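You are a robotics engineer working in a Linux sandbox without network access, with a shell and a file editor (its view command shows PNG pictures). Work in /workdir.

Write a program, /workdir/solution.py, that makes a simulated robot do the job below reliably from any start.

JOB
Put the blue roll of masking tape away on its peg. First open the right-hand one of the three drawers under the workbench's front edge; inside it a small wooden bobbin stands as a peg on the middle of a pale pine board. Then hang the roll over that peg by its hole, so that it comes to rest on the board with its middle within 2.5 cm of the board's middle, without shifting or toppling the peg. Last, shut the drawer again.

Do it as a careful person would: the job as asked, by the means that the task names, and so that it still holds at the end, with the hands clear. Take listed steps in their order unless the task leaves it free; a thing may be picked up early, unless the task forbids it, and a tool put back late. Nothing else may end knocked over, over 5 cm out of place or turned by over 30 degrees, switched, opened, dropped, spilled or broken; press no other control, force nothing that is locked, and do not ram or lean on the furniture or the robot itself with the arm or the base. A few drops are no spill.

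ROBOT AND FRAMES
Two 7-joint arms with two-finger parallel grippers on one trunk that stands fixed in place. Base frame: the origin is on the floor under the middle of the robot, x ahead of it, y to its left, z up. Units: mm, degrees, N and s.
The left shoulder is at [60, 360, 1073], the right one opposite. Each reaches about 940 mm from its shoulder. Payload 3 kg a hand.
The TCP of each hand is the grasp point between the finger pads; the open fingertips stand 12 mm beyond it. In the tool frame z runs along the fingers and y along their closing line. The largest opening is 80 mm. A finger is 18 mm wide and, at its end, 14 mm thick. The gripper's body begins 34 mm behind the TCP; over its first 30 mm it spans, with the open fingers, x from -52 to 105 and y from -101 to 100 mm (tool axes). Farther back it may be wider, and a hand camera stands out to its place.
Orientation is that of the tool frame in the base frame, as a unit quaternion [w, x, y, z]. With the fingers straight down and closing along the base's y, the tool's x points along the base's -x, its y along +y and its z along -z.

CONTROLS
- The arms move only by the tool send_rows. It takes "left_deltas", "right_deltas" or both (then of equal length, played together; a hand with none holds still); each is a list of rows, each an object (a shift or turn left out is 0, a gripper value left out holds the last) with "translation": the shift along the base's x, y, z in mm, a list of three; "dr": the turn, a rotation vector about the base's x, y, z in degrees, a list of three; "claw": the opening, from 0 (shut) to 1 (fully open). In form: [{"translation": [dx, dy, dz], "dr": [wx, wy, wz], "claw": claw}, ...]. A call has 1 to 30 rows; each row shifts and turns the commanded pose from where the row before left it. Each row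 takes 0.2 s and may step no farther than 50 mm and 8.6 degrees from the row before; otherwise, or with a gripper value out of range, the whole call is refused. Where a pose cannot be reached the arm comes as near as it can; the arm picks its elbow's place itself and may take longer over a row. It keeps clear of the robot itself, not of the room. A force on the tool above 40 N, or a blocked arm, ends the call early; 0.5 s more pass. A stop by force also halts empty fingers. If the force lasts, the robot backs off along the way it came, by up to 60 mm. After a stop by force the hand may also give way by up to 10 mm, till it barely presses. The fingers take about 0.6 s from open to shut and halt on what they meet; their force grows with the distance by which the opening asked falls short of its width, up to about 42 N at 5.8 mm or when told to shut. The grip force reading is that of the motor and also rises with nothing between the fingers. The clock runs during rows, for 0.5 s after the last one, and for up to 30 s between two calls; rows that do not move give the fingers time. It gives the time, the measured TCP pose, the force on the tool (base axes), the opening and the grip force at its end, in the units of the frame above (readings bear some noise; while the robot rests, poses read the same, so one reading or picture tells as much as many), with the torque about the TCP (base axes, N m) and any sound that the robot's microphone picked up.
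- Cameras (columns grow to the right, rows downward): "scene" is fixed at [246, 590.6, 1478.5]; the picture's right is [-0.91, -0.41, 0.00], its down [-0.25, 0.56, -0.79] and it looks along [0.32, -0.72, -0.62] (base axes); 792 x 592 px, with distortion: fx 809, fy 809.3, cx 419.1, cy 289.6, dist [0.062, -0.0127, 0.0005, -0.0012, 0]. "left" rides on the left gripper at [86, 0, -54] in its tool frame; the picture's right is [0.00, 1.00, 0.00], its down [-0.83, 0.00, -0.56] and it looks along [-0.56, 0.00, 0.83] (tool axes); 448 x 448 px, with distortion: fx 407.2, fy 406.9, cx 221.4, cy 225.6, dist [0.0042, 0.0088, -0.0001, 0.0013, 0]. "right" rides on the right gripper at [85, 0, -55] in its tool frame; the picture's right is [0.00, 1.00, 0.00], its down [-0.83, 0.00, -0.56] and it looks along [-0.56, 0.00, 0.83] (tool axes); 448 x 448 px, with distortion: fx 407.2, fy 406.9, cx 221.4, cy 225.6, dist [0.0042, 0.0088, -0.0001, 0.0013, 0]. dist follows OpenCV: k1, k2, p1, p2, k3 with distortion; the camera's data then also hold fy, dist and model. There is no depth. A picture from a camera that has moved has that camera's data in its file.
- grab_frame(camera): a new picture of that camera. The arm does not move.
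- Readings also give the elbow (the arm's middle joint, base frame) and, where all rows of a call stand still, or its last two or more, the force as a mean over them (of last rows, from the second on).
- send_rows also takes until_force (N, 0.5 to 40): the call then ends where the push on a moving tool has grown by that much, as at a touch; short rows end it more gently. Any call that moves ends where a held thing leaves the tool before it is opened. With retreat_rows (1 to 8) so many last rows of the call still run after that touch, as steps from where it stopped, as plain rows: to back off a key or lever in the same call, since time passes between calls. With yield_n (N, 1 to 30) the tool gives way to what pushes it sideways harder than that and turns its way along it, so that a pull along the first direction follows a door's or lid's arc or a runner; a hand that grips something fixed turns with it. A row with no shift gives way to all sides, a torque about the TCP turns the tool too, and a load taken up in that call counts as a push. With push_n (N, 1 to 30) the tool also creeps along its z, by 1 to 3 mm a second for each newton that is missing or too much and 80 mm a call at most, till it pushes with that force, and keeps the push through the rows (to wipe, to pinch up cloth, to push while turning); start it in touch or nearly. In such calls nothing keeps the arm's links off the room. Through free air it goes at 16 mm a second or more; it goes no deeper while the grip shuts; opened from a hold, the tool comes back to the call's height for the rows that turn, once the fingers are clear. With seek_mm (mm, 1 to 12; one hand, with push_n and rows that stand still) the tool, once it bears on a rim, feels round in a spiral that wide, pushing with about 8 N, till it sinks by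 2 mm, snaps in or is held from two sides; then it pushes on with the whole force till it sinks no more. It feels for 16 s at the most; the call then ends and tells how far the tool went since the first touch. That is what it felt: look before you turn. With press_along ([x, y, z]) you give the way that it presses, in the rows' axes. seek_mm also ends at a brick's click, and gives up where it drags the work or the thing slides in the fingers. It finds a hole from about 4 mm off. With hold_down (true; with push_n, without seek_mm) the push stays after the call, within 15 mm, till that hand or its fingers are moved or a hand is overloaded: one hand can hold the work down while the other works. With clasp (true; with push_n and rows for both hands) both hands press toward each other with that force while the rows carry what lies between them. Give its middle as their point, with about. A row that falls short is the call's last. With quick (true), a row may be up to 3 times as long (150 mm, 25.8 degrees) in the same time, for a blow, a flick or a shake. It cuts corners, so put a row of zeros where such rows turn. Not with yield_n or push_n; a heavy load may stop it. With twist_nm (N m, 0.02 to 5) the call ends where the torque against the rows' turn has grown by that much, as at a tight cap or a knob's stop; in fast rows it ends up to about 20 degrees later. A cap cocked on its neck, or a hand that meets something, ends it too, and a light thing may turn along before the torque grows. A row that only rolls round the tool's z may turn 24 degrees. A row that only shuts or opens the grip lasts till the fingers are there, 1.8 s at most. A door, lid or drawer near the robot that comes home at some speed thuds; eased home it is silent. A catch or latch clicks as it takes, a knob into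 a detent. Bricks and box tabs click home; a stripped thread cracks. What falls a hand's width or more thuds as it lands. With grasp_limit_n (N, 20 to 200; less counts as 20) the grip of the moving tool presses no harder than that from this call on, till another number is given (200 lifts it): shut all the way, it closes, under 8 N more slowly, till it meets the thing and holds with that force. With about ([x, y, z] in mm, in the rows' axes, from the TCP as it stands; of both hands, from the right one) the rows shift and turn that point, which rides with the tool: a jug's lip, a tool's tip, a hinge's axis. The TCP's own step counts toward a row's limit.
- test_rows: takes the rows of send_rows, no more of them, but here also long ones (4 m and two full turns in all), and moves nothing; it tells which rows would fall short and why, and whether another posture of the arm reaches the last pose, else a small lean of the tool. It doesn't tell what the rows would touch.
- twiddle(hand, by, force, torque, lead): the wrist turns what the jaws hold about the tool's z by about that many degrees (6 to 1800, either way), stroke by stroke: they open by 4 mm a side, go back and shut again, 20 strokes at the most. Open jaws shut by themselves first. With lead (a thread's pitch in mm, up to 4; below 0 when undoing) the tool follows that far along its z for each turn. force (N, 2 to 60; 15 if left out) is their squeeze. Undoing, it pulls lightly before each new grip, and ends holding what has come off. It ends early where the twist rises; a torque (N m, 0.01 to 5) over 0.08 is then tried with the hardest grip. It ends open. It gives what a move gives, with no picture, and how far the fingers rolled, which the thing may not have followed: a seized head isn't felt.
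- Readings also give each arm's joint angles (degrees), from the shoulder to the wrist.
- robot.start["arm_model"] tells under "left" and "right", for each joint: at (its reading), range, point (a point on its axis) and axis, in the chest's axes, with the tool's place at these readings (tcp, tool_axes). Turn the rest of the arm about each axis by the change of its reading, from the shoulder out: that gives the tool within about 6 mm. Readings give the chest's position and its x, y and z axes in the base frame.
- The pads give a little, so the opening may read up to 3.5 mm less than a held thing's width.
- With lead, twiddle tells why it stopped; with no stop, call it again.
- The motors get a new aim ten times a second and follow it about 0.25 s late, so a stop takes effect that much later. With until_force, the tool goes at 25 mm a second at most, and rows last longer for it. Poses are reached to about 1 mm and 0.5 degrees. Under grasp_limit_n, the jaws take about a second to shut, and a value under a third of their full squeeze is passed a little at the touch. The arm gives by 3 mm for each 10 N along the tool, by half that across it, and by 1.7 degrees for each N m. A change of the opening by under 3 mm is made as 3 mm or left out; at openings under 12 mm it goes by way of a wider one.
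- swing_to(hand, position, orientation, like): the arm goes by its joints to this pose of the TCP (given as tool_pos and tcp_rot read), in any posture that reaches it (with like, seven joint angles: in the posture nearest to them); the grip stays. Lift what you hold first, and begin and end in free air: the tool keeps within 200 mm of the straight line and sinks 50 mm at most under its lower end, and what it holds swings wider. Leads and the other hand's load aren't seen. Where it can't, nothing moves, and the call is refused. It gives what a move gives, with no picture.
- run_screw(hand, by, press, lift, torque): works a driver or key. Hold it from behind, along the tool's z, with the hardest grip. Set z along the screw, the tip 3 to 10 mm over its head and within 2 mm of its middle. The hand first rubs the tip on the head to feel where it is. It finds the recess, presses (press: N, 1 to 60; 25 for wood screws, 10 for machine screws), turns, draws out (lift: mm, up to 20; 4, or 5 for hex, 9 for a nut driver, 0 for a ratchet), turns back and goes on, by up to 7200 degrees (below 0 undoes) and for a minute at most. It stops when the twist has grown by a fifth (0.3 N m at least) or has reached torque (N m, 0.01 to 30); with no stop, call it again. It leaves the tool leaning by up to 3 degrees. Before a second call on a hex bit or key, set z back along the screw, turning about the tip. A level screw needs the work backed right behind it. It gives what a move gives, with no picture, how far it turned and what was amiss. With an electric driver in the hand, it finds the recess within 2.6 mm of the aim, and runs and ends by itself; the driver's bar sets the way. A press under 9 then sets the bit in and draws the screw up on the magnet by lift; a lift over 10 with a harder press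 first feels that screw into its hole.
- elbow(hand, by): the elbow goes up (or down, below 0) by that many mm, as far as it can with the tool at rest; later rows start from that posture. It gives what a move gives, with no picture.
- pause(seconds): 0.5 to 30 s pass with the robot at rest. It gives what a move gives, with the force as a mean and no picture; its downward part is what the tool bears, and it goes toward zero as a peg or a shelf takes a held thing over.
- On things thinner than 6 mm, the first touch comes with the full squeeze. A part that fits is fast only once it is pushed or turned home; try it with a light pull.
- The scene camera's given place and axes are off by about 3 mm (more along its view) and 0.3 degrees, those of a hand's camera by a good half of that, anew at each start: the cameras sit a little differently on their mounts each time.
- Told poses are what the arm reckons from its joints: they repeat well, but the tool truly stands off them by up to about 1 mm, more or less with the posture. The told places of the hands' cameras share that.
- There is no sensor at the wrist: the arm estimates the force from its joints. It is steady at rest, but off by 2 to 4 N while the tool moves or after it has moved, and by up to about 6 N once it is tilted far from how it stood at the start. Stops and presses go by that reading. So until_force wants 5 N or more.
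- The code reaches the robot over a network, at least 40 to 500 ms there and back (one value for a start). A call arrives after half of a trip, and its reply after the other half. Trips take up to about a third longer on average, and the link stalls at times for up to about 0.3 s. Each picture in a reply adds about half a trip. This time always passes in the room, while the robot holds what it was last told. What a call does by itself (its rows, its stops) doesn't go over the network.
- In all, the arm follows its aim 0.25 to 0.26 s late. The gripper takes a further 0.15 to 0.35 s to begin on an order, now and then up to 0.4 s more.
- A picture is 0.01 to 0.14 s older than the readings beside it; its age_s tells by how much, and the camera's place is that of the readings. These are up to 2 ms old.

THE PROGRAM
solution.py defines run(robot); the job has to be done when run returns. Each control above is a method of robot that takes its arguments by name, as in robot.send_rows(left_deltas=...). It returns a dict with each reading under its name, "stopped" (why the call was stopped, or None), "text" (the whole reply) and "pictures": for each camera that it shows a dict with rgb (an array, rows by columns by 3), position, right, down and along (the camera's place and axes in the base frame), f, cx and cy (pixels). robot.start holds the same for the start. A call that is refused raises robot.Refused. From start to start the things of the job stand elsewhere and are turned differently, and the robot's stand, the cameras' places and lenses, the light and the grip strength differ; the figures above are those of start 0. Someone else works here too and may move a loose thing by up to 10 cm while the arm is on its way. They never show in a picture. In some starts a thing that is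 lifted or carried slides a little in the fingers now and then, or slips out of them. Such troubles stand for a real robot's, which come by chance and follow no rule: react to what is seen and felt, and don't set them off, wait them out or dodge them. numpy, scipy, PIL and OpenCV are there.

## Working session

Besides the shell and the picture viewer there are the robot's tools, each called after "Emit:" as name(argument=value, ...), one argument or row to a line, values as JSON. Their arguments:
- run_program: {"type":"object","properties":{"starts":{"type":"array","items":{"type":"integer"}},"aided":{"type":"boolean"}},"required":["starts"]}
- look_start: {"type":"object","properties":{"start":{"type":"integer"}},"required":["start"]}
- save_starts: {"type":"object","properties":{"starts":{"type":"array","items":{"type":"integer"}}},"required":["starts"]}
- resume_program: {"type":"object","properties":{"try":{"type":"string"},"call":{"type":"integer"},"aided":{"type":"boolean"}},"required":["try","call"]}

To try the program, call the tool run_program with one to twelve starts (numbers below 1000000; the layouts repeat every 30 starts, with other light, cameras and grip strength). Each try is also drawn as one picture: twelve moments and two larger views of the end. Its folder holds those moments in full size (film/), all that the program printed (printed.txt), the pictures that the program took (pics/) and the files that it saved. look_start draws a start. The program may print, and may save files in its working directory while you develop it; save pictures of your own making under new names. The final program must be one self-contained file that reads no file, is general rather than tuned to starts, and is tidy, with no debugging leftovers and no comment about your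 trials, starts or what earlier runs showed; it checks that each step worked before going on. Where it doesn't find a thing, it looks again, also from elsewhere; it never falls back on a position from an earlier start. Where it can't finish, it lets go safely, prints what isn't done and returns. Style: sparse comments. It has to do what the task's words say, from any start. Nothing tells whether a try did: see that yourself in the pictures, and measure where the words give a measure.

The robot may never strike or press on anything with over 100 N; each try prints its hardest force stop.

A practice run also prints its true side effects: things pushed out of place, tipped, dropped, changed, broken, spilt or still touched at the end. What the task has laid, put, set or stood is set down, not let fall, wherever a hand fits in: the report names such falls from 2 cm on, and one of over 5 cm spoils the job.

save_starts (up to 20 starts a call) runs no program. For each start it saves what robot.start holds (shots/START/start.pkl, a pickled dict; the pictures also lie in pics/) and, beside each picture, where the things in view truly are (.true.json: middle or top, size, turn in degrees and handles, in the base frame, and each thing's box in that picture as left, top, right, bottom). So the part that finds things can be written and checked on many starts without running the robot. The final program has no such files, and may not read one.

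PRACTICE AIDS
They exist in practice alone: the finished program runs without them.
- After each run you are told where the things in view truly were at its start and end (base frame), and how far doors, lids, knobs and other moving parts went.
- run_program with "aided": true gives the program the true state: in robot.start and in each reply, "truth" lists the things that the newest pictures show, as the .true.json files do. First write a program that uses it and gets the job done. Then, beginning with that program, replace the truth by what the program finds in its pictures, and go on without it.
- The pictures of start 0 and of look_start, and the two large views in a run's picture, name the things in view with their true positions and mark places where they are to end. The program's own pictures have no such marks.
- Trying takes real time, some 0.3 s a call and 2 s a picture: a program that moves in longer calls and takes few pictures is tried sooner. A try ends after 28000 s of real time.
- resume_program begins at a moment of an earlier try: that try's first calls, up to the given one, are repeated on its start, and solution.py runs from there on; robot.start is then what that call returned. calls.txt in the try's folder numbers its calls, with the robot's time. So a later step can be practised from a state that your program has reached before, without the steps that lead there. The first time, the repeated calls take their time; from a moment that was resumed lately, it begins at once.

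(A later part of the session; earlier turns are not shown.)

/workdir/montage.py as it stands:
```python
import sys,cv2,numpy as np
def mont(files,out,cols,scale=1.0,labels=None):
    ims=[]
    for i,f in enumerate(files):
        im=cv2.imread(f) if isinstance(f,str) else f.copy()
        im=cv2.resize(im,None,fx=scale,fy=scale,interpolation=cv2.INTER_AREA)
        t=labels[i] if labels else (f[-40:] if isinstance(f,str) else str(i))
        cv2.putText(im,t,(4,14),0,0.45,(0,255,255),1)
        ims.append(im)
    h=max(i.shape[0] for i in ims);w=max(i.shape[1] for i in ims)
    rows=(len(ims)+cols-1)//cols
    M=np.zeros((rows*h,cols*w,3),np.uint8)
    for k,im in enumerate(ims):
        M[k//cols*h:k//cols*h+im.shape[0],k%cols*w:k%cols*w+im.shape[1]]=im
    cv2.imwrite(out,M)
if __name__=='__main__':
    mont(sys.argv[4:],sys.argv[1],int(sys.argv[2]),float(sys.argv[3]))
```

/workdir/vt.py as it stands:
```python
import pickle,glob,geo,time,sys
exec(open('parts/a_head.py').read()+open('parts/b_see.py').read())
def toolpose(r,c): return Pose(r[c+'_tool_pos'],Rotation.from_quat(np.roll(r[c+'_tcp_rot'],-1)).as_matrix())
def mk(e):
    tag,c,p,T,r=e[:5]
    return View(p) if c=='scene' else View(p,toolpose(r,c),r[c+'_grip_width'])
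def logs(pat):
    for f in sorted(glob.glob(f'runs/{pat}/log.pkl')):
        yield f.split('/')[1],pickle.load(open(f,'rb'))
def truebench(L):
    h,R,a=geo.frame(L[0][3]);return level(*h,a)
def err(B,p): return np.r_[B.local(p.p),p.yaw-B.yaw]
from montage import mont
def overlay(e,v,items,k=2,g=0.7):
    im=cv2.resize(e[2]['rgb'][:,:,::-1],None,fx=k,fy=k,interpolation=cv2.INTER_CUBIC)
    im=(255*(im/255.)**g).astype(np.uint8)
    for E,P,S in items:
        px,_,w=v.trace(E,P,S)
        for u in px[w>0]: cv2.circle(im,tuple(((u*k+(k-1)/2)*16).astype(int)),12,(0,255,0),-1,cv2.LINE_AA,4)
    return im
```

```bash
cd /workdir; cat t16.py; cat t15.py; cat parts/z_dev.py; OMP_NUM_THREADS=1 python3 t16.py 'runs/01[234]*'
```

```text
from vt import *
np.set_printoptions(precision=1,suppress=True,linewidth=200)
E=[]
for n,L in logs(sys.argv[1]):
    try: b=truebench(L)
    except Exception: continue
    V=[mk(e) for e in L if e[0]=='locate_bench']
    g=find_bench(V[:-1][-4:]);s,p=fit_bench(V[-5:],g);s2,p2=fit_bench(V[-1:],p)
    E.append(err(b,p));print(n,len(V),err(b,g),err(b,p),[e[1] for e in L if e[0]=='locate_bench'][-1],flush=True)
print(np.mean(E,0),np.std(E,0))
import re,glob,numpy as np
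np.set_printoptions(precision=1,suppress=True,linewidth=200)
def P(l): return np.array(re.findall(r'\[([^\]]*)\]',l)[0].split(),float),np.array(re.findall(r'\[([^\]]*)\]',l)[1].split(),float)
A=[];B=[]
for f in sorted(glob.glob('runs/01[0-9]*/moves.txt')):
    L=[l for l in open(f) if l[0].isdigit()];o=[]
    for i,l in enumerate(L):
        if 'jaws<slide_by_handle' in l and 16<float(l.split(' w ')[1].split()[0])<20:
            k=i
            while 'drag' not in L[k+1] and ('jaws' in L[k+1] or 'ease' in L[k+1]) and float(L[k+1].split(' w ')[1].split()[0])<20:k+=1
            (p0,f0),(p1,f1)=P(L[i-1]),P(L[k]);o.append((p1[2]-p0[2]+.15*(f1[2]-f0[2]),p0[2],p1[2],any('passed' in x for x in L[i:k+1]),k-i+1))
    if len(o)>1:
        A.append(o[0][0]);B.append((o[1][0],o[1][1]-o[0][2]));print(f[5:17],'open %.1f %s %d'%(o[0][0],'STOP'*o[0][3],o[0][4]),' shut %.1f arrive %.1f %s %d'%(o[1][0],o[1][1]-o[0][2],'STOP'*o[1][3],o[1][4]))
print(np.mean(A),np.std(A),np.mean(B,0),np.std(B,0))


_run = run
def run(robot):
    import pickle, sys, time
    np.set_printoptions(precision=1, suppress=True, linewidth=200)
    out = open('moves.txt', 'w'); log = []; T = {t['name']: t for t in robot.start.get('truth') or []}; R = dict(robot.start)
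    def stack():
        f, names = sys._getframe(2), []
        while f and f.f_code.co_name != 'run':
            names.append(f.f_code.co_name); f = f.f_back
        return [n for n in names if n not in ('play', '_drop', 'try_move', 'move', 'look', 'look_from', 'look_around', '<genexpr>', 'swing')]
    call = Arm.call
    def logged(self, control, **a):
        s = call(self, control, **a); R.update(self.readings)
        print(self.readings['clock'], self.name, '<'.join(stack()[:2]), self.pose.p, 'F', self.force, 'w', self.width, 'q', self.joints.round(), s or '', *[l for l in self.readings['text'].split('\n') if not l.startswith(('left', 'right', 'chest', 'clock'))], file=out)
        return s
    Arm.call = logged
    class Proxy:
        def __getattr__(self, k): return getattr(robot, k)
        def grab_frame(self, camera):
            r = robot.grab_frame(camera=camera)
            T.update({t['name']: t for t in r.get('truth') or []})
            log.append((stack()[0], camera, r['pictures'][camera], dict(T), {k: v for k, v in R.items() if k not in ('pictures', 'truth')}))
            print('   picture', len(log) - 1, log[-1][0], camera, 'tape', T.get('masking tape', {}).get('centre'), T.get('masking tape', {}).get('tilt'), 'drawer', T.get('right bench drawer', {}).get('now'), 'peg', T.get('beech bobbin', {}).get('centre'), file=out)
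            return r
    def show(x):
        if isinstance(x, Pose): return '%s yaw %.1f tilt %.1f' % (x.p, x.yaw, x.tilt)
        if isinstance(x, tuple): return ' '.join(map(show, x))
        if isinstance(x, Arm): return x.name
        if isinstance(x, list): return show(x[-1])
        return str(x)[:60]
    def wrap(f):
        def g(*a, **k):
            t = time.process_time(); r = 'FAILED'
            try:
                r = f(*a, **k); return r
            finally: print('  ', f.__name__, show(r), '(%.1f s)' % (time.process_time() - t), file=out)
        return g
    for n in ('find_bench', 'find_opening', 'find_board', 'find_peg', 'find_roll', 'find_held_roll'): globals()[n] = wrap(globals()[n])
    for n in ('plan_pick', 'plan_carry', 'check_hold'): setattr(Job, n, wrap(getattr(Job, n)))
    try:
        _run(Proxy())
    finally:
        out.close()
        pickle.dump(log, open('log.pkl', 'wb'))
nan nan
numpy/_core/fromnumeric.py:3860: RuntimeWarning: Mean of empty slice.
  return _methods._mean(a, axis=axis, dtype=dtype,
numpy/_core/_methods.py:144: RuntimeWarning: invalid value encountered in scalar divide
  ret = ret.dtype.type(ret / rcount)
numpy/_core/_methods.py:222: RuntimeWarning: Degrees of freedom <= 0 for slice
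  ret = _var(a, axis=axis, dtype=dtype, out=out, ddof=ddof,
numpy/_core/_methods.py:180: RuntimeWarning: invalid value encountered in divide
  arrmean = um.true_divide(arrmean, div, out=arrmean,
numpy/_core/_methods.py:214: RuntimeWarning: invalid value encountered in scalar divide
  ret = ret.dtype.type(ret / rcount)
```

```bash
cd /workdir; cat vt.py; ls runs | tr '\n' ' '; OMP_NUM_THREADS=1 python3 t16.py '01[234]*'
```

```text
import pickle,glob,geo,time,sys
exec(open('parts/a_head.py').read()+open('parts/b_see.py').read())
def toolpose(r,c): return Pose(r[c+'_tool_pos'],Rotation.from_quat(np.roll(r[c+'_tcp_rot'],-1)).as_matrix())
def mk(e):
    tag,c,p,T,r=e[:5]
    return View(p) if c=='scene' else View(p,toolpose(r,c),r[c+'_grip_width'])
def logs(pat):
    for f in sorted(glob.glob(f'runs/{pat}/log.pkl')):
        yield f.split('/')[1],pickle.load(open(f,'rb'))
def truebench(L):
    h,R,a=geo.frame(L[0][3]);return level(*h,a)
def err(B,p): return np.r_[B.local(p.p),p.yaw-B.yaw]
from montage import mont
def overlay(e,v,items,k=2,g=0.7):
    im=cv2.resize(e[2]['rgb'][:,:,::-1],None,fx=k,fy=k,interpolation=cv2.INTER_CUBIC)
    im=(255*(im/255.)**g).astype(np.uint8)
    for E,P,S in items:
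        px,_,w=v.trace(E,P,S)
        for u in px[w>0]: cv2.circle(im,tuple(((u*k+(k-1)/2)*16).astype(int)),12,(0,255,0),-1,cv2.LINE_AA,4)
    return im
003_start17 004_start0 004_start16 004_start24 004_start7 005_start1 005_start16 005_start2 005_start23 005_start24 005_start26 005_start29 005_start3 005_start5 005_start6 005_start7 005_start8 006_start17 007_start23 007_start26 007_start4 008_start10 008_start11 008_start12 008_start13 008_start14 008_start15 008_start16 008_start18 008_start26 008_start4 008_start6 008_start9 009_start19 009_start20 009_start21 009_start22 009_start25 009_start27 009_start28 009_start9 010_start0 010_start1 010_start10 010_start11 010_start15 010_start2 010_start20 010_start21 010_start27 010_start28 010_start5 010_start6 011_start0 011_start10 011_start11 011_start13 011_start17 011_start2 011_start23 011_start28 011_start3 011_start5 011_start7 011_start8 012_start0 012_start11 012_start17 012_start2 012_start20 012_start21 012_start28 012_start3 012_start5 012_start6 012_start7 012_start8 013_start37 013_start39 013_start42 013_start44 013_start46 013_start47 013_start49 013_start53 013_start54 013_start56 013_start57 013_start59 014_start20 014_start47 014_start59 014_start61 014_start63 014_start64 014_start7 014_start70 014_start73 014_start78 014_start82 014_start85 012_start0 3 [-6.3  8.   9.5  0.3] [-5.6  7.4  8.3  0.3] left
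012_start11 3 [ 5.3  2.1 -5.2 -0.2] [ 2.8  2.4 -1.4 -0.1] left
012_start17 3 [ 0.8  0.8 -2.2 -0.2] [-0.9  1.1  0.4 -0.1] left
012_start2 3 [-2.7 -0.8  2.1  0.2] [-2.2 -1.   2.1  0.2] right
012_start20 3 [-1.   2.2 -1.4  0. ] [-2.   2.4  0.4  0.1] right
012_start21 3 [-3.5  1.1 -1.1 -0. ] [-3.2  0.7 -1.7 -0. ] left
012_start28 3 [-0.2 -0.4  0.1 -0.2] [ 0.6 -0.7 -0.7 -0.2] right
012_start3 3 [ 4.2 -1.2 -4.9  0.2] [ 3.  -0.1 -3.7  0.2] left
012_start5 3 [-0.2  1.7  0.6  0.1] [ 1.   1.2 -1.6  0.1] left
012_start6 3 [-2.9 -1.1  1.7  0.1] [-2.2 -1.4  0.7  0.1] right
012_start7 3 [-3.1  4.  -3.3 -0.2] [-3.4 10.7 -0.6  0.1] left
012_start8 3 [ 1.8  0.6 -0.7 -0.1] [ 1.6  0.4 -0.8 -0. ] right
013_start37 3 [ 0.5  1.  -1.6 -0.2] [ 0.4  1.2 -0.8 -0.1] left
013_start39 3 [ 1.8  0.9 -2.8 -0. ] [ 1.   0.6 -1.8  0. ] left
013_start42 3 [ 2.6  2.  -4.5 -0.1] [-0.4  0.9 -0.8 -0.1] left
013_start44 3 [ 2.2 -0.1 -5.6 -0.1] [-0.6  0.3 -1.  -0. ] right
013_start46 3 [ 0.7  2.4 -3.4 -0. ] [ 0.1  2.3 -2.9  0. ] right
013_start47 3 [ 4.3 -4.  -5.5 -0.1] [ 4.5 -4.  -5.8 -0.2] right
013_start49 3 [-4.2 -1.3  3.2  0.4] [-2.8 -1.4 -0.9  0.1] left
013_start53 3 [ 1.7 -2.3 -2.   0.2] [ 0.3 -2.  -0.2  0.3] right
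013_start54 3 [ 2.7  2.1 -2.1  0.3] [ 1.9  2.  -0.8  0.3] left
013_start56 3 [ 0.8 -3.  -3.3 -0. ] [-0.7 -3.  -0.7  0.1] left
013_start57 3 [-1.2  0.1  1.8  0.6] [-1.3  0.   2.9  0.7] right
013_start59 3 [-0.5  2.8 -1.3  0. ] [-0.6  2.6 -1.9  0.1] left
014_start20 3 [-1.   2.2 -1.4  0. ] [-2.2  2.5  0.6  0.1] right
014_start47 3 [ 4.2 -4.  -5.4 -0.1] [ 4.4 -3.8 -5.9 -0.2] right
014_start59 3 [-0.4  2.8 -1.4  0. ] [-0.5  2.6 -1.8  0.1] left
014_start61 3 [ 3.9 -1.1 -1.4 -0.1] [ 1.7 -0.3  1.6 -0. ] left
014_start63 3 [-2.2 -0.7 -0.8  0.6] [-3.9 -0.5  1.1  0.5] right
014_start64 3 [ 4.2  1.6 -4.5 -0.1] [ 1.5  2.4 -1.7 -0.1] left
014_start7 3 [-3.2  4.1 -2.6 -0.2] [-3.4 10.7 -0.4  0.1] left
014_start70 3 [-3.1 -0.8  2.8  0.3] [-1.3 -1.  -1.7  0. ] left
014_start73 3 [ 3.2 -4.6 -1.5 -0.2] [ 0.4 -3.8 -0.1  0.1] right
014_start78 3 [ 1.7  0.4 -6.1 -0.4] [ 0.   0.2 -4.  -0.3] right
014_start82 3 [-1.8 -2.9  0.4  0. ] [-1.9 -2.8 -0.  -0. ] left
014_start85 3 [ 3.3  0.7 -4.6  0. ] [ 2.2  0.8 -3.   0.1] right
[-0.3  0.8 -0.8  0.1] [2.3 3.3 2.4 0.2]
```

```bash
cd /workdir; python3 t15.py | tail -26; cat runs/014_start20/printed.txt; grep -n "passed\|force" runs/014_start20/moves.txt | cut -c1-330
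```

```text
012_start7/m open -0.1  3  shut 3.8 arrive -0.9  3
012_start8/m open -0.7  3  shut 2.4 arrive -0.6  3
013_start37/ open -0.1  3  shut 2.7 arrive -1.1  3
013_start39/ open -0.2  4  shut 3.5 arrive -0.5  3
013_start42/ open 0.0  3  shut 2.7 arrive -1.0  3
013_start44/ open -0.1  3  shut 3.8 arrive -1.2  3
013_start46/ open 2.2  3  shut 2.4 arrive -1.0  3
013_start47/ open 10.3  4  shut 2.6 arrive -1.7  3
013_start49/ open 0.2  3  shut 2.3 arrive -0.3  3
013_start53/ open -0.7  3  shut 3.2 arrive -1.8  3
013_start54/ open -2.0  5  shut 2.6 arrive -0.7  3
013_start56/ open 0.5  3  shut 2.9 arrive -0.7  3
013_start57/ open -5.1  4  shut 1.2 arrive 0.2  3
013_start59/ open 1.4  3  shut 2.4 arrive -1.3 STOP 3
014_start20/ open -2.9  3  shut 1.6 arrive -1.0  3
014_start47/ open 2.0  3  shut 2.1 arrive -2.2  3
014_start61/ open 1.4  3  shut 1.3 arrive -0.8  3
014_start63/ open -3.3  3  shut 2.2 arrive -0.3  3
014_start64/ open 0.0  3  shut 1.3 arrive -0.8  3
014_start7/m open -1.5  3  shut 2.0 arrive -0.3  3
014_start70/ open -0.2  3  shut 1.1 arrive -0.5  3
014_start73/ open -1.0  3  shut -0.1 arrive 0.3  3
014_start78/ open 2.3  3  shut 0.3 arrive -0.1  3
014_start82/ open -1.2  3  shut 1.1 arrive -0.4  3
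014_start85/ open 1.3  3  shut 1.3 arrive -0.6  3
0.021374999999999388 2.5323960954746005 [ 2.2 -0.8] [0.9 0.6]
DROP at row 1
Looking for the roll again: the roll is no longer where it was.
dropped at [-16. 122. 176.]
Looking for the roll again: the left arm did not get through (test drop).
Looking for the roll again: the fingers met something on the way to the roll.
Looking for the roll again: the fingers met something on the way to the roll.
Looking for the roll again: the right arm did not get through (stopped in row 15 (right hand): the force on the tool passed its limit at 63 N (the readings are from after the stop)).
The roll hangs on its peg and the drawer is shut.
37:74.4 left drag<creep [312.8 -19.4 767.4] F [0.8 0.2 0.9] w 22.1 q [ 34.  25.  17. 142. -28.  16. -11.] stopped in row 13 (left hand): the force on the tool changed by as much as was asked stopped in row 13 (left hand): the force on the tool changed by as much as was asked; the commanded pose now lies on the row's line, as far
156:210.5 left pick<move_roll [592.  110.8 801.8] F [0.4 2.2 2.4] w 41.9 q [  35.   31.   -4.  127. -137.   44.   90.] stopped in row 9 (left hand): the force on the tool changed by as much as was asked stopped in row 9 (left hand): the force on the tool changed by as much as was asked; the commanded pose now lies on the row's l
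188:270.5 right pick<move_roll [594.8  75.5 794.9] F [ 0.1 -0.8 -0.5] w 42.2 q [  25.   45.   19.  109. -142.   49.   91.] stopped in row 9 (right hand): the force on the tool changed by as much as was asked stopped in row 9 (right hand): the force on the tool changed by as much as was asked; the commanded pose now lies on the r
233:337.4 right carry<move_roll [543.8  57.4 777.9] F [-3.8  0.2  0. ] w 17.6 q [ 20.  45.  29. 107. -83.  50.  38.] stopped in row 15 (right hand): the force on the tool passed its limit at 63 N (the readings are from after the stop) stops so far: 1, the hardest at 63 N stopped in row 15 (right hand): the force on the tool pass
259:348.3 right touch_down<carry [670.4  24.9 864.7] F [ 0.7 -0.7  0.1] w 16.0 q [  6.  57.  42.  73. -40.  71.   5.] stopped in row 3 (right hand): the force on the tool changed by as much as was asked stops so far: 1, the hardest at 63 N stopped in row 3 (right hand): the force on the tool changed by as much as was asked; the 
260:349.8 right touch_down<carry [670.4  24.9 864.7] F [ 0.7 -0.3  0. ] w 16.0 q [  6.  57.  42.  73. -40.  71.   5.] stopped in row 4 (right hand): the force on the tool changed by as much as was asked stops so far: 1, the hardest at 63 N stopped in row 4 (right hand): the force on the tool changed by as much as was asked; the 
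261:351.5 right touch_down<carry [670.4  24.8 864.7] F [ 0.9 -0.1  0. ] w 16.0 q [  6.  57.  42.  73. -40.  71.   4.] stopped in row 6 (right hand): the force on the tool changed by as much as was asked stops so far: 1, the hardest at 63 N stopped in row 6 (right hand): the force on the tool changed by as much as was asked; the 
262:352.6 right put_back<move_roll [670.4  24.6 864.7] F [ 1.2 -0.6 -0.2] w 16.0 q [  6.  57.  41.  73. -40.  71.   4.] stopped in row 2 (right hand): the force on the tool changed by as much as was asked stops so far: 1, the hardest at 63 N stopped in row 2 (right hand): the force on the tool changed by as much as was asked; th
319:404.0 left touch_down<carry [561.1 -64.7 714.5] F [ 0.4 -0.7 -1.4] w 18.6 q [ 29.  51.  10. 101. -41.  24.  75.] stopped in row 10 (left hand): the force on the tool changed by as much as was asked stops so far: 1, the hardest at 63 N stopped in row 10 (left hand): the force on the tool changed by as much as was asked; the c
351:465.8 left drag<creep [628.9  -6.8 712.7] F [ 3.7 -0.4  2.5] w 9.9 q [  54.   61.  -11.  101. -125.   64.   80.] stopped in row 19 (left hand): the force on the tool changed by as much as was asked stops so far: 1, the hardest at 63 N stopped in row 19 (left hand): the force on the tool changed by as much as was asked; the c
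```

```bash
cd /workdir; cat parts/z_drop.py; awk '/hang_roll scene/{f=1} f' runs/014_start20/moves.txt | sed 's/ q \[[^]]*\]//' | cut -c1-170 | head -150
```

```text
_init, _play, _state = Job.__init__, Arm.play, {}
def _job(self, robot):
    _init(self, robot)
    _state.update(job=self, left=int(np.asarray(robot.start['pictures']['scene']['rgb']).sum()) % DROP_ROWS)
    print('DROP at row', _state['left'])
def _drop(self, rows, **o):
    import sys
    job = _state['job']
    if _state['left'] >= 0 and sys._getframe(3).f_code.co_name == 'carry' and 'translation' in rows[0]:
        p = self.pose.p.copy()
        for i, row in enumerate(rows):
            p += row['translation']
            if job.bench.local(p)[0] < 10:
                _state['left'] -= 1
                if _state['left'] < 0:
                    _play(self, rows[:i] + [dict(r, claw=0.32) for r in rows[i:i + 2]] + [{'claw': 0.32}, {'claw': 0.32}, {'claw': 0}], **o)
                    print('dropped at', job.bench.local(self.pose.p).round())
                    return 'test drop'
    return _play(self, rows, **o)
Job.__init__, Arm.play = _job, _drop
DROP_ROWS = 14
   picture 5 hang_roll scene tape [694.0, 236.0, 863.0] 0 drawer 358.5 peg [564.0, -121.0, 709.0]
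   find_roll [692.8 243.  862.8] yaw 2.5 tilt 0.0 (0.2 s)
   plan_pick left [-20.6   8.5  28.3 117.2  -8.7  43.8  15.2] 0 [  1.5 -47.    6.8] yaw -0.0 tilt 168.0 (0.4 s)
90.9 right park<begin [ 399.8 -500.4 1130. ] F [ 1.9  0.5 -0.3] w 52.5 
94.4 left begin<plan_move [ 488.4 -124.8 1040.5] F [-0.4 -0.7  0.6] w 60.2 
95.8 left plan_move<hang_roll [ 488.8 -124.1  903.1] F [-0.8  0.6  1.7] w 60.2 
   picture 6 plan_move left tape [694.0, 236.0, 863.0] 0 drawer 358.5 peg [564.0, -121.0, 709.0]
97.8 left withdraw<plan_move [ 488.4 -124.4 1040.1] F [-0.1 -2.  -1. ] w 60.2 
   find_board [ 560.9 -117.7  691. ] yaw 2.2 tilt 0.0 (0.5 s)
   find_peg [ 561.3 -117.7  691. ] yaw 2.2 tilt 0.0 (0.1 s)
101.8 left begin<move_roll [ 670.1  289.  1040.6] F [-0.5  0.7  1.1] w 60.2 
103.0 left jaws<pick [ 670.1  288.9 1040.6] F [-0.5  0.7  1. ] w 41.9 
105.0 left pick<move_roll [669.6 289.4 967.2] F [-0.4 -0.5  1.7] w 41.9 
   picture 7 pick left tape [694.0, 236.0, 863.0] 0 drawer 358.5 peg [564.0, -121.0, 709.0]
   find_roll [690.9 239.3 862.8] yaw 2.5 tilt 0.0 (0.1 s)
106.0 left pick<move_roll [668.9 285.4 967.8] F [ 1.4 -0.1  1.8] w 41.9 
   picture 8 pick left tape [694.0, 236.0, 863.0] 0 drawer 358.5 peg [564.0, -121.0, 709.0]
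   find_roll [691.  239.5 862.8] yaw 2.5 tilt 0.0 (0.1 s)
107.5 left pick<move_roll [680.4 285.6 909.9] F [ 0.2  0.2 -0.5] w 41.9 
   picture 9 pick left tape [684.0, 165.0, 863.0] 0 drawer 358.5 peg [564.0, -121.0, 709.0]
   find_roll None (1.7 s)
110.1 left withdraw<move_roll [680.2 286.1 914. ] F [ 0.5  0.4 -0.3] w 41.9 
112.1 left withdraw<move_roll [ 680.1  285.2 1040.6] F [0.9 0.3 0. ] w 41.9 
114.2 left park<begin [ 399.5  499.9 1130.6] F [ 2.4 -0.6  0. ] w 41.9 
116.6 right begin<hang_roll [ 486.6 -120.4 1040.6] F [ 1.6 -0.4  0.8] w 52.5 
118.0 right hang_roll [ 486.1 -120.9  903. ] F [ 0.  -0.9  0. ] w 52.5 
   picture 10 hang_roll right tape [684.0, 165.0, 863.0] 0 drawer 358.5 peg [564.0, -121.0, 709.0]
119.9 right withdraw<hang_roll [ 485.6 -121.2 1040.7] F [ 2.2 -0.2 -1.1] w 52.5 
   find_roll None (0.0 s)
   find_board [ 563.7 -121.4  690.9] yaw 2.4 tilt 0.0 (0.5 s)
   find_peg [ 564.2 -121.4  690.9] yaw 2.4 tilt 0.0 (0.1 s)
122.0 right begin<locate_roll [ 544.    -9.8 1040.4] F [-0.4 -1.4 -0.1] w 52.5 
123.0 right locate_roll<hang_roll [ 543.6  -10.6 1100. ] F [ 0.5 -0.2 -0.1] w 52.5 
   picture 11 locate_roll right tape [684.0, 165.0, 863.0] 0 drawer 358.5 peg [564.0, -121.0, 709.0]
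   find_roll [683.3 166.6 862.8] yaw 2.5 tilt 0.0 (0.1 s)
   plan_pick left [-12.8   9.4  28.1 115.9 -11.2  44.8  24.3] 0 [  1.5 -47.    6.8] yaw -0.0 tilt 168.0 (0.4 s)
126.0 right park<begin [ 399.8 -500.2 1130.6] F [1.7 0.5 1. ] w 52.5 
128.8 left begin<plan_move [ 488.9 -124.9 1040.5] F [0.9 0.  1.6] w 41.9 
130.2 left plan_move<hang_roll [ 490.2 -124.   903.5] F [-1.2 -0.9  0.4] w 41.9 
   picture 12 plan_move left tape [684.0, 165.0, 863.0] 0 drawer 358.5 peg [564.0, -121.0, 709.0]
132.1 left withdraw<plan_move [ 489.7 -123.6 1039.7] F [ 0.1 -1.1 -0.5] w 41.9 
   find_board [ 560.8 -117.7  690.9] yaw 2.2 tilt 0.0 (0.4 s)
   find_peg [ 561.3 -117.6  690.9] yaw 2.2 tilt 0.0 (0.1 s)
135.9 left begin<move_roll [ 660.8  212.  1040.1] F [0.5 0.6 0.6] w 41.9 
136.8 left jaws<pick [ 660.8  212.  1040.1] F [0.5 0.6 0.7] w 41.9 
138.1 left pick<move_roll [660.4 212.3 967.6] F [-0.9 -1.9  0.3] w 41.9 
   picture 13 pick left tape [684.0, 165.0, 863.0] 0 drawer 358.5 peg [564.0, -121.0, 709.0]
   find_roll [680.4 168.7 862.8] yaw 2.5 tilt 0.0 (0.1 s)
139.2 left pick<move_roll [656.8 215.3 967.4] F [ 1.2 -1.6  0.6] w 41.9 
   picture 14 pick left tape [684.0, 165.0, 863.0] 0 drawer 358.5 peg [564.0, -121.0, 709.0]
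   find_roll [680.5 168.5 862.8] yaw 2.5 tilt 0.0 (0.1 s)
141.4 left pick<move_roll [670.7 216.  910. ] F [-0.6 -0.8  0.3] w 41.9 
   picture 15 pick left tape [684.0, 165.0, 863.0] 0 drawer 358.5 peg [564.0, -121.0, 709.0]
   find_roll [680.8 168.6 862.8] yaw 2.5 tilt 0.0 (0.1 s)
144.1 left pick<move_roll [678.6 214.9 869. ] F [-0.7 -0.7  1.1] w 41.9 
145.7 left jaws<pick [679.6 214.8 869.1] F [-1.4 -1.6  0.7] w 16.0 
   picture 16 check_hold left tape [683.0, 169.0, 863.0] 0 drawer 358.5 peg [564.0, -121.0, 709.0]
   find_held_roll [679.4 172.4 863. ] yaw 3.0 tilt 0.7 (0.1 s)
   check_hold [  3.6 -42.3   5.5] yaw 0.1 tilt 167.8 (0.1 s)
   plan_carry [561.4 -66.2 709.1] yaw 2.5 tilt 167.8 (0.0 s)
147.0 left carry<move_roll [678.6 214.7 889.3] F [ 0.8 -1.7  0.9] w 16.0 
   picture 17 check_hold left tape [682.0, 168.0, 883.0] 0 drawer 358.5 peg [564.0, -121.0, 709.0]
   find_held_roll [678.  171.9 883.5] yaw 2.9 tilt 0.5 (0.1 s)
   check_hold [  3.9 -42.7   5. ] yaw -0.1 tilt 168.5 (0.1 s)
150.4 left carry<move_roll [602.5 115.  888.8] F [-0.1 -0.3  2. ] w 0.0 
   check_hold FAILED (0.0 s)
151.2 left withdraw<move_roll [602.8 115.2 893.5] F [ 0.  -0.8  0.7] w 0.0 
153.0 left withdraw<move_roll [ 602.5  114.9 1041. ] F [ 0.8 -0.3  0.6] w 0.0 
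155.3 left begin<hang_roll [ 485.9 -120.9 1040.4] F [-1.1 -0.7 -0.1] w 0.0 
156.7 left hang_roll [ 487.2 -120.5  904. ] F [-1.3 -0.8  0.3] w 0.0 
   picture 18 hang_roll left tape [585.0, 94.0, 755.0] 62 drawer 358.5 peg [564.0, -121.0, 709.0]
158.7 left withdraw<hang_roll [ 486.2 -120.3 1039.8] F [-0.6 -0.6  0.7] w 0.0 
   find_roll None (0.0 s)
   find_board [ 560.9 -117.6  690.7] yaw 2.3 tilt 0.0 (0.5 s)
   find_peg [ 561.4 -117.6  690.7] yaw 2.3 tilt 0.0 (0.1 s)
160.7 left begin<locate_roll [ 543.8   -9.6 1040.7] F [-1.  -1.1  0.5] w 0.0 
161.7 left locate_roll<hang_roll [ 543.6  -10.2 1100.1] F [ 0.6 -0.9  1.6] w 0.0 
   picture 19 locate_roll left tape [585.0, 94.0, 755.0] 62 drawer 358.5 peg [564.0, -121.0, 709.0]
   find_roll [580.8  97.7 755.7] yaw 2.2 tilt 61.6 (0.2 s)
164.0 left begin<survey [ 511.5  126.8 1040.9] F [-0.8 -0.7  1.1] w 0.0 
165.5 left survey<locate_roll [511.9 126.8 903.2] F [0.4 0.  0.2] w 0.0 
   picture 20 survey left tape [585.0, 94.0, 755.0] 62 drawer 358.5 peg [564.0, -121.0, 709.0]
167.5 left withdraw<survey [ 511.7  126.4 1040. ] F [ 0.9 -1.8  0.4] w 0.0 
169.6 left begin<survey [ 514.5   63.3 1041. ] F [ 1.5 -0.3 -1. ] w 0.0 
171.0 left survey<locate_roll [513.8  63.8 903.7] F [-1.3 -0.1  1.3] w 0.0 
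   picture 21 survey left tape [585.0, 94.0, 755.0] 62 drawer 358.5 peg [564.0, -121.0, 709.0]
173.7 left withdraw<survey [ 513.2   63.2 1038.8] F [ 0.1 -0.5  0.2] w 0.0 
   find_roll [583.6  98.  753.7] yaw 2.7 tilt 60.5 (3.1 s)
   plan_pick left [  39.   -11.    -5.8  145.4 -105.8   33.    51.9] -75 [  0.  -47.    5.5] yaw -0.0 tilt 180.0 (0.8 s)
179.8 left begin<plan_move [ 487.4 -119.2 1040.3] F [-0.8 -0.6 -0.7] w 0.0 
181.9 left plan_move<hang_roll [ 485.5 -122.1  903.4] F [ 0.7 -1.7  0.7] w 0.0 
   picture 22 plan_move left tape [585.0, 94.0, 755.0] 62 drawer 358.5 peg [564.0, -121.0, 709.0]
184.0 left withdraw<plan_move [ 485.1 -122.3 1040.9] F [ 0.1 -2.8  1.1] w 0.0 
   find_board [ 560.7 -117.9  691.1] yaw 2.3 tilt 0.0 (0.5 s)
   find_peg [ 561.3 -117.9  691.1] yaw 2.3 tilt 0.0 (0.1 s)
187.9 left begin<move_roll [ 513.8  106.6 1040.4] F [2.5 1.7 2.8] w 0.0 
189.1 left jaws<pick [ 513.8  106.6 1040.4] F [2.4 1.7 2.8] w 41.9 
191.3 left pick<move_roll [513.2 105.3 845.5] F [1.  1.8 2.1] w 41.9 
   picture 23 pick left tape [585.0, 94.0, 755.0] 62 drawer 358.5 peg [564.0, -121.0, 709.0]
   find_roll [582.6  98.7 757.1] yaw 2.7 tilt 62.3 (4.6 s)
196.8 left pick<move_roll [509.8 107.2 846.5] F [2.7 2.1 0.2] w 41.9 
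   picture 24 pick left tape [585.0, 94.0, 755.0] 62 drawer 358.5 peg [564.0, -121.0, 709.0]
   find_roll [582.5  98.6 757.1] yaw 2.8 tilt 62.1 (5.0 s)
203.2 left pick<move_roll [563.7 109.2 818.6] F [1.5 2.  2.5] w 41.9 
   picture 25 pick left tape [585.0, 94.0, 755.0] 62 drawer 358.5 peg [564.0, -121.0, 709.0]
   find_roll [582.6  98.6 756.2] yaw 2.4 tilt 61.7 (4.7 s)
210.5 left pick<move_roll [592.  110.8 801.8] F [0.4 2.2 2.4] w 41.9 stopped in row 9 (left hand): the force on the tool changed by as much as was asked stopped in row 9 
211.3 left withdraw<move_roll [592.  111.3 806.8] F [1.8 1.8 3.2] w 41.9 
213.9 left withdraw<move_roll [ 543.6  108.8 1040.2] F [2.2 2.7 1.7] w 41.9 
217.3 left park<begin [ 400.1  500.2 1130.4] F [ 0.6 -0.2  2.4] w 41.9 
220.3 right begin<hang_roll [ 486.5 -121.8 1040.2] F [ 0.4 -0.3  0.7] w 52.5 
222.5 right hang_roll [ 486.3 -120.   904. ] F [0.1 0.7 0.8] w 52.5 
   picture 26 hang_roll right tape [585.0, 94.0, 755.0] 62 drawer 358.5 peg [564.0, -121.0, 709.0]
224.4 right withdraw<hang_roll [ 486.  -120.6 1040.4] F [ 1.6  0.3 -0.8] w 52.5 
   find_roll [639.7 145.3 688.7] yaw 3.5 tilt 19.7 (1.5 s)
   find_board [ 563.4 -121.4  691. ] yaw 2.4 tilt 0.0 (0.4 s)
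   find_peg [ 564.1 -121.5  691. ] yaw 2.4 tilt 0.0 (0.1 s)
228.9 right park<begin [ 399.6 -500.2 1130.3] F [ 0.6  1.2 -1. ] w 52.5 
231.7 left begin<survey [ 527.7  173.  1040.5] F [-0.1 -1.8  0.1] w 41.9 
233.1 left survey<locate_roll [528.5 172.7 903.2] F [-0.7 -0.9  1. ] w 41.9 
   picture 27 survey left tape [585.0, 94.0, 755.0] 62 drawer 358.5 peg [564.0, -121.0, 709.0]
235.8 left withdraw<survey [ 528.4  171.1 1039.4] F [-0.6 -1.1  0.3] w 41.9 
237.9 left begin<survey [ 530.   108.5 1040.2] F [-0.7  0.8  1.2] w 41.9 
239.3 left survey<locate_roll [531.3 109.  902.8] F [ 0.1 -1.1  2.3] w 41.9 
   picture 28 survey left tape [585.0, 94.0, 755.0] 62 drawer 358.5 peg [564.0, -121.0, 709.0]
241.3 left withdraw<survey [ 530.6  109.7 1040.4] F [ 0.3 -1.3 -0.1] w 41.9 
   find_roll [583.7  97.3 753.3] yaw 2.1 tilt 60.6 (3.2 s)
   plan_pick FAILED (0.5 s)
   plan_pick right [  24.     4.6   23.1  129.  -111.7   35.2   69.5] 65 [ 1.2 47.   6.6] yaw -0.0 tilt 170.0 (2.8 s)
250.5 left park<begin [ 400.   500.2 1130.2] F [-0.4 -2.1 -0.3] w 41.9 
253.9 right begin<move_roll [ 510.1   60.4 1040.1] F [ 1.5 -1.7  0.3] w 52.5 
255.1 right jaws<pick [ 510.3   59.3 1040.5] F [ 1.6 -1.4  0.2] w 42.2 
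257.5 right pick<move_roll [510.4  61.1 836.5] F [ 1.  -0.1  0.9] w 42.2 
   picture 29 pick right tape [585.0, 94.0, 755.0] 62 drawer 358.5 peg [564.0, -121.0, 709.0]
   find_roll [584.8  96.4 752.7] yaw 1.9 tilt 61.5 (4.4 s)
263.2 right pick<move_roll [564.   69.9 809.9] F [ 0.6 -0.8  0.4] w 42.2 
   picture 30 pick right tape [585.0, 94.0, 755.0] 62 drawer 358.5 peg [564.0, -121.0, 709.0]
   find_roll [583.8  96.3 753.4] yaw 4.0 tilt 60.6 (4.6 s)
270.5 right pick<move_roll [594.8  75.5 794.9] F [ 0.1 -0.8 -0.5] w 42.2 stopped in row 9 (right hand): the force on the tool changed by as much as was asked stopped in r
271.5 right withdraw<move_roll [594.9  75.8 800.7] F [-0.7 -0.6 -0.4] w 42.6 
274.3 right withdraw<move_roll [ 546.    72.3 1040.1] F [ 1.1 -0.1 -0.6] w 42.2 
278.1 right park<begin [ 400.4 -499.8 1130.2] F [0.6 0.5 0.7] w 42.2 
281.6 left begin<hang_roll [ 489.4 -124.2 1040. ] F [-1.2  0.3  1.1] w 41.9 
283.8 left hang_roll [ 488.9 -125.3  903.6] F [-0.5 -1.4  1.1] w 41.9 
   picture 31 hang_roll left tape [585.0, 94.0, 755.0] 62 drawer 358.5 peg [564.0, -121.0, 709.0]
285.7 left withdraw<hang_roll [ 488.9 -124.6 1039.7] F [-1.1 -1.2  0.6] w 41.9 
   find_roll None (0.0 s)
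   find_board [ 560.9 -117.9  691. ] yaw 2.2 tilt 0.0 (0.5 s)
   find_peg [ 561.2 -117.8  691. ] yaw 2.2 tilt 0.0 (0.1 s)
288.4 left begin<locate_roll [ 543.1  -10.8 1039.5] F [ 0.9 -0.1  0.7] w 41.9 
```

```bash
cd /workdir; sed -n 205,275p runs/014_start20/moves.txt | sed 's/ q \[[^]]*\]//' | cut -c1-170; grep find_bench runs/014_start20/moves.txt; cat showlog.py
```

```text
   picture 33 survey left tape [585.0, 94.0, 755.0] 62 drawer 358.5 peg [564.0, -121.0, 709.0]
295.5 left withdraw<survey [ 511.8  125.9 1039.9] F [ 0.  -0.8  0.4] w 41.9 
297.6 left begin<survey [ 514.4   62.6 1040.5] F [ 0.7 -0.4  0.8] w 41.9 
299.0 left survey<locate_roll [514.4  63.3 903.7] F [ 0.  -0.9  2. ] w 41.9 
   picture 34 survey left tape [585.0, 94.0, 755.0] 62 drawer 358.5 peg [564.0, -121.0, 709.0]
301.0 left withdraw<survey [ 514.    63.8 1040.6] F [0.3 0.3 0.3] w 41.9 
   find_roll [583.3  97.9 754.3] yaw 3.4 tilt 60.8 (3.4 s)
   plan_pick FAILED (0.5 s)
   plan_pick right [ 20.9   0.2  23.2 132.  -88.   26.3 -39.8] 155 [  1.2 -47.    6.6] yaw -0.0 tilt 170.0 (3.3 s)
311.0 left park<begin [ 399.8  500.1 1130.3] F [-0.9  0.5  0.7] w 41.9 
313.8 right begin<move_roll [ 492.    41.  1041.1] F [ 0.9 -0.9 -0.6] w 42.2 
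314.6 right jaws<pick [ 492.2   40.6 1041.1] F [ 0.7 -0.8 -0.5] w 42.2 
317.2 right pick<move_roll [491.9  42.1 799.6] F [ 0.3 -1.3  0.6] w 42.2 
   picture 35 pick right tape [585.0, 94.0, 755.0] 62 drawer 358.5 peg [564.0, -121.0, 709.0]
   find_roll [585.   97.4 752.8] yaw 2.5 tilt 59.7 (4.6 s)
323.2 right pick<move_roll [540.8  49.7 764.3] F [-0.4 -0.9 -0.5] w 42.2 
   picture 36 pick right tape [585.0, 94.0, 755.0] 62 drawer 358.5 peg [564.0, -121.0, 709.0]
   find_roll [584.5  97.2 753. ] yaw 3.7 tilt 59.8 (4.8 s)
330.6 right pick<move_roll [571.   53.9 737.7] F [-0.2  0.   0. ] w 42.2 
332.0 right jaws<pick [572.   54.5 740. ] F [1.3 0.8 4.1] w 16.0 
   picture 37 check_hold right tape [584.0, 97.0, 756.0] 63 drawer 358.5 peg [564.0, -121.0, 709.0]
   find_held_roll [580.9  94.4 757.9] yaw 169.0 tilt 59.4 (0.1 s)
   check_hold [  1.1 -44.5   1.7] yaw 0.2 tilt 170.0 (0.1 s)
   plan_carry [702.5  41.4 863.6] yaw 2.5 tilt 170.0 (0.1 s)
333.6 right carry<move_roll [571.3  53.4 788.5] F [ 1.7  0.2 -1.4] w 16.0 
   picture 38 check_hold right tape [583.0, 96.0, 804.0] 63 drawer 358.5 peg [564.0, -121.0, 709.0]
   find_held_roll [579.8  93.8 806.1] yaw 169.2 tilt 59.0 (0.1 s)
   check_hold [  0.9 -44.9   1.4] yaw 0.2 tilt 170.1 (0.1 s)
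337.4 right carry<move_roll [543.8  57.4 777.9] F [-3.8  0.2  0. ] w 17.6 stopped in row 15 (right hand): the force on the tool passed its limit at 63 N (the readings are
   picture 39 check_hold right tape [573.0, 46.0, 811.0] 43 drawer 358.5 peg [564.0, -121.0, 709.0]
   find_held_roll [577.2  46.5 807.5] yaw 68.5 tilt 36.4 (0.1 s)
   check_hold [ -2.1 -45.7  -3.9] yaw 0.0 tilt 178.9 (0.1 s)
   plan_carry [699.6  42.5 859.8] yaw 2.5 tilt 178.9 (0.0 s)
338.5 right carry<put_back [542.7  56.9 768.3] F [-4.4  0.2  0.4] w 17.0  stops so far: 1, the hardest at 63 N
   picture 40 check_hold right tape [572.0, 46.0, 801.0] 41 drawer 358.5 peg [564.0, -121.0, 709.0]
   find_held_roll [570.4  46.7 801.8] yaw 69.2 tilt 33.6 (0.1 s)
   check_hold [ -0.4 -43.4 -10.4] yaw -0.4 tilt 172.2 (0.1 s)
   plan_carry [670.8  24.7 850.8] yaw 47.3 tilt 172.2 (0.0 s)
339.6 right carry<put_back [543.1  56.4 761.7] F [-4.3  0.5  0. ] w 17.0  stops so far: 1, the hardest at 63 N
   picture 41 check_hold right tape [572.0, 45.0, 795.0] 41 drawer 358.5 peg [564.0, -121.0, 709.0]
   find_held_roll [569.7  46.4 796.5] yaw 69.5 tilt 32.2 (0.1 s)
   check_hold [ -0.2 -43.3 -12.2] yaw -0.7 tilt 169.9 (0.1 s)
341.8 right carry<put_back [516.4  28.8 755.2] F [ 0.7  0.6 -0.7] w 16.0  stops so far: 1, the hardest at 63 N
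   picture 42 check_hold right tape [550.0, -1.0, 761.0] 4 drawer 358.5 peg [564.0, -121.0, 709.0]
   find_held_roll [548.5  -0.8 768.3] yaw 47.5 tilt 3.7 (0.1 s)
   check_hold [  1.6 -44.  -11.8] yaw -0.5 tilt 168.7 (0.1 s)
344.0 right carry<put_back [514.   29.3 870.5] F [ 1.3  0.7 -1.3] w 16.0  stops so far: 1, the hardest at 63 N
   picture 43 check_hold right tape [548.0, -1.0, 877.0] 4 drawer 358.5 peg [564.0, -121.0, 709.0]
   find_held_roll [546.3  -0.3 883.6] yaw 47.7 tilt 2.7 (0.1 s)
   check_hold [  1.5 -44.3 -11.2] yaw -0.4 tilt 169.5 (0.1 s)
346.6 right carry<put_back [670.7  24.5 870.3] F [ 0.3  0.2 -1.3] w 16.0  stops so far: 1, the hardest at 63 N
   picture 44 check_hold right tape [705.0, -5.0, 877.0] 4 drawer 358.5 peg [564.0, -121.0, 709.0]
   find_held_roll [702.4  -4.8 884.6] yaw 47.7 tilt 3.5 (0.1 s)
   check_hold [  1.8 -43.8 -12.1] yaw -0.5 tilt 168.8 (0.1 s)
348.3 right touch_down<carry [670.4  24.9 864.7] F [ 0.7 -0.7  0.1] w 16.0 stopped in row 3 (right hand): the force on the tool changed by as much as was asked stops so f
349.8 right touch_down<carry [670.4  24.9 864.7] F [ 0.7 -0.3  0. ] w 16.0 stopped in row 4 (right hand): the force on the tool changed by as much as was asked stops so f
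351.5 right touch_down<carry [670.4  24.8 864.7] F [ 0.9 -0.1  0. ] w 16.0 stopped in row 6 (right hand): the force on the tool changed by as much as was asked stops so f
352.6 right put_back<move_roll [670.4  24.6 864.7] F [ 1.2 -0.6 -0.2] w 16.0 stopped in row 2 (right hand): the force on the tool changed by as much as was asked stops so
353.8 right jaws<move_roll [670.5  24.6 864.9] F [ 1.2 -0.3  0. ] w 26.9  stops so far: 1, the hardest at 63 N
354.6 right withdraw<move_roll [670.5  24.7 869.5] F [ 1.4  0.1 -0.8] w 26.9  stops so far: 1, the hardest at 63 N
356.6 right withdraw<move_roll [ 670.7   24.6 1040. ] F [ 0.2 -0.2 -0.6] w 26.9  stops so far: 1, the hardest at 63 N
359.4 right begin<hang_roll [ 486.2 -121.  1040.6] F [0.1 0.4 1. ] w 26.9  stops so far: 1, the hardest at 63 N
360.8 right hang_roll [ 486.  -121.   903.4] F [ 0.4  0.7 -0.1] w 26.9  stops so far: 1, the hardest at 63 N
   picture 45 hang_roll right tape [704.0, -6.0, 863.0] 0 drawer 358.5 peg [564.0, -121.0, 709.0]
362.8 right withdraw<hang_roll [ 486.3 -121.4 1040.6] F [-0.3  1.9 -0.6] w 26.9  stops so far: 1, the hardest at 63 N
   find_roll None (0.0 s)
   find_board [ 563.7 -121.3  691.2] yaw 2.4 tilt 0.0 (0.5 s)
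   find_peg [ 564.3 -121.3  691.2] yaw 2.4 tilt 0.0 (0.1 s)
365.4 right begin<locate_roll [ 543.   -11.3 1040.3] F [0.2 0.  0.8] w 26.9  stops so far: 1, the hardest at 63 N
367.1 right locate_roll<hang_roll [ 544.3   -9.  1100.2] F [ 0.2 -0.5  0.3] w 26.9  stops so far: 1, the hardest at 63 N
   picture 46 locate_roll right tape [704.0, -6.0, 863.0] 0 drawer 358.5 peg [564.0, -121.0, 709.0]
   find_bench [624.9  -6.9 711.6] yaw 2.4 tilt 0.0 (1.8 s)
import pickle,sys,numpy as np
from montage import mont
ims=[];lab=[]
tags=sys.argv[1].split(',')
for r in sys.argv[4:]:
    for tag,c,p,*_ in pickle.load(open(r+'/log.pkl','rb')):
        if c!='scene' and (tags==['all'] or tag in tags): ims.append(p['rgb'][:,:,::-1]);lab.append(r[-6:]+' '+tag+' '+c)
mont(ims,'v/a.png',int(sys.argv[2]),float(sys.argv[3]),lab)
```

```bash
cd /workdir; grep -n -B9 -A8 "passed its limit" runs/013_start59/moves.txt | sed 's/ q \[[^]]*\]//' | cut -c1-230; echo; tail -32 runs/013_start44/moves.txt | sed 's/ q \[[^]]*\]//' | cut -c1-150
```

```text
112-185.1 left jaws<slide_by_wall [698.8 139.3 773.1] F [ 0.6 -0.2 -1.8] w 60.0 
113-187.5 left slide_by_wall<slide_to [ 700.6  136.6 1049.6] F [ 1.8 -1.4 -1.4] w 60.0 
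114-191.4 left begin<slide_by_handle [ 642.8  184.3 1047.8] F [ 1.7 -0.8 -1.5] w 60.0 
115-192.9 left jaws<slide_by_handle [ 642.9  184.1 1047.6] F [ 1.7 -0.5 -1.6] w 40.0 
116-194.6 left slide_by_handle<slide_to [642.9 183.9 927.8] F [-0.6  0.  -1. ] w 40.0 
117-201.5 left slide_by_handle<slide_to [642.6 184.1 780.4] F [-0.2 -0.4 -1.2] w 40.0 
118-205.4 left slide_by_handle<slide_to [661.7 168.8 719.3] F [ 0.4  0.6 -0.7] w 40.0 
119-206.9 left jaws<slide_by_handle [661.7 168.8 719.5] F [ 0.3  0.8 -0.9] w 18.0 
120-208.2 left jaws<slide_by_handle [662.1 168.7 720.4] F [0.8 0.  1.2] w 13.3 
121:209.6 left jaws<slide_by_handle [663.  167.9 721.7] F [ 0.   0.1 -0.9] w 9.7 stopped in row 1 (left hand): the force on the tool passed its limit at 40 N (the readings are from after the stop) stops so far: 1, the hardest at 4
122-210.9 left drag<slide_by_handle [666.5 165.7 719. ] F [-0.8  1.3 -3.8] w 10.5 stopped in row 2 (left hand): the held thing left the tool stops so far: 1, the hardest at 40 N stopped in row 2 (left hand): the held thing left th
123-212.5 left jaws<slide_by_handle [666.7 165.6 719.3] F [-0.3  0.9 -1.7] w 40.5  stops so far: 1, the hardest at 40 N
124-214.0 left slide_by_handle<slide_to [646.  182.3 736.9] F [ 0.1 -0.5 -2.6] w 40.5  stops so far: 1, the hardest at 40 N
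125-216.7 left slide_by_handle<slide_to [ 645.9  181.9 1047.6] F [ 0.3 -1.4 -3.1] w 40.5  stops so far: 1, the hardest at 40 N
126-220.4 left park<begin [ 400.1  500.  1129.8] F [ 1.8 -0.3 -1.5] w 40.5  stops so far: 1, the hardest at 40 N
127-223.9 right begin<check_opening [ 600.1   25.7 1047.3] F [ 1.4 -0.6  0.7] w 80.1  stops so far: 1, the hardest at 40 N
128-225.8 right check_opening<slide_to [ 598.9   27.5 1047.3] F [ 0.1 -0.2  0.2] w 80.1  stops so far: 1, the hardest at 40 N
129-   picture 16 check_opening right tape [832.0, -100.0, 712.0] 0 drawer 174.4 peg [827.0, -106.0, 717.0]

   find_peg [ 432.2 -114.   698.1] yaw -5.9 tilt 0.0 (0.1 s)
161.7 left park<begin [ 399.9  500.6 1129.9] F [-0.7 -0.3 -0.9] w 80.0 
164.5 right begin<slide_by_wall [ 327.5   58.5 1043.6] F [ 2.1 -0.2 -1.1] w 27.4 
166.0 right jaws<slide_by_wall [ 327.8   58.  1043.7] F [ 2.3 -0.7 -1.1] w 60.3 
168.4 right slide_by_wall<slide_to [327.6  56.8 810. ] F [ 2.4  0.4 -0.8] w 60.3 
171.0 right slide_by_wall<slide_to [329.3  57.8 771.2] F [ 2.6 -1.3 -1.7] w 60.3 
173.1 right jaws<slide_by_wall [328.8  57.8 771.3] F [ 0.6 -0.9 -0.9] w 22.1 
175.4 right drag<slide_by_wall [385.4  52.5 770.8] F [-9.7 -1.5  1.7] w 22.1 
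177.6 right drag<slide_by_wall [449.9  46.2 771.1] F [-9.1 -0.6  0. ] w 22.1 
179.9 right drag<slide_by_wall [511.2  40.1 770.9] F [-10.5  -1.9   2.2] w 22.1 
180.9 right ease<slide_by_wall [511.2  40.1 770.9] F [-3.2  1.9 -2. ] w 22.1 
182.8 right jaws<slide_by_wall [511.2  40.1 770.9] F [ 1.2  0.5 -2. ] w 60.0 
185.2 right slide_by_wall<slide_to [ 513.6   39.7 1044. ] F [ 1.9 -0.5 -1.8] w 60.0 
188.1 right begin<slide_by_handle [ 439.2   47.  1044.4] F [1.5 0.2 1.7] w 60.0 
189.5 right jaws<slide_by_handle [ 439.5   46.9 1044.4] F [1.4 0.3 1.9] w 40.0 
191.2 right slide_by_handle<slide_to [438.5  47.8 923.8] F [-0.1  0.1  2.1] w 40.0 
198.0 right slide_by_handle<slide_to [438.7  47.4 776.7] F [1.1 0.3 0.4] w 40.0 
202.1 right slide_by_handle<slide_to [463.   45.2 715.8] F [2.  1.1 1. ] w 40.0 
203.5 right jaws<slide_by_handle [463.2  45.  715.9] F [1.8 1.1 1. ] w 17.9 
204.8 right jaws<slide_by_handle [464.3  45.  717.3] F [2.8 0.1 3.6] w 13.3 
206.2 right jaws<slide_by_handle [465.5  45.1 718.4] F [ 3.9 -0.9  8.8] w 9.7 
208.3 right drag<slide_by_handle [512.8  40.6 718.2] F [-8.5 -3.2  7.1] w 9.7 
210.6 right drag<slide_by_handle [574.3  34.8 718.1] F [-8.4 -2.4  5.1] w 9.7 
212.7 right drag<slide_by_handle [630.5  29.5 716.9] F [-10.8   0.2   3.4] w 9.9 
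216.8 right drag<creep [639.4  28.5 716.9] F [ 1.2  2.5 -3. ] w 9.9 stopped in row 17 (right hand): the force on the tool changed by as much as was as
218.3 right jaws<slide_by_handle [639.4  27.6 718.2] F [0.2 0.2 0.1] w 39.8 
220.5 right slide_by_handle<slide_to [568.3  35.8 717.6] F [3.3 1.3 0.2] w 39.8 
223.3 right slide_by_handle<slide_to [ 568.9   33.9 1042.6] F [1.5 0.4 1.9] w 39.8 
226.4 right begin<check_opening [ 504.9 -109.6 1043.9] F [ 2.  -1.1 -2.4] w 39.8 
227.5 right check_opening<slide_to [ 505.  -109.5 1043.8] F [ 2.4 -1.3 -1.9] w 39.8 
   picture 16 check_opening right tape [794.0, -143.0, 708.0] 0 drawer 0.0 peg [792.0, -151.0, 714.0]
   find_opening 0.8470365015318366 (0.1 s)
```

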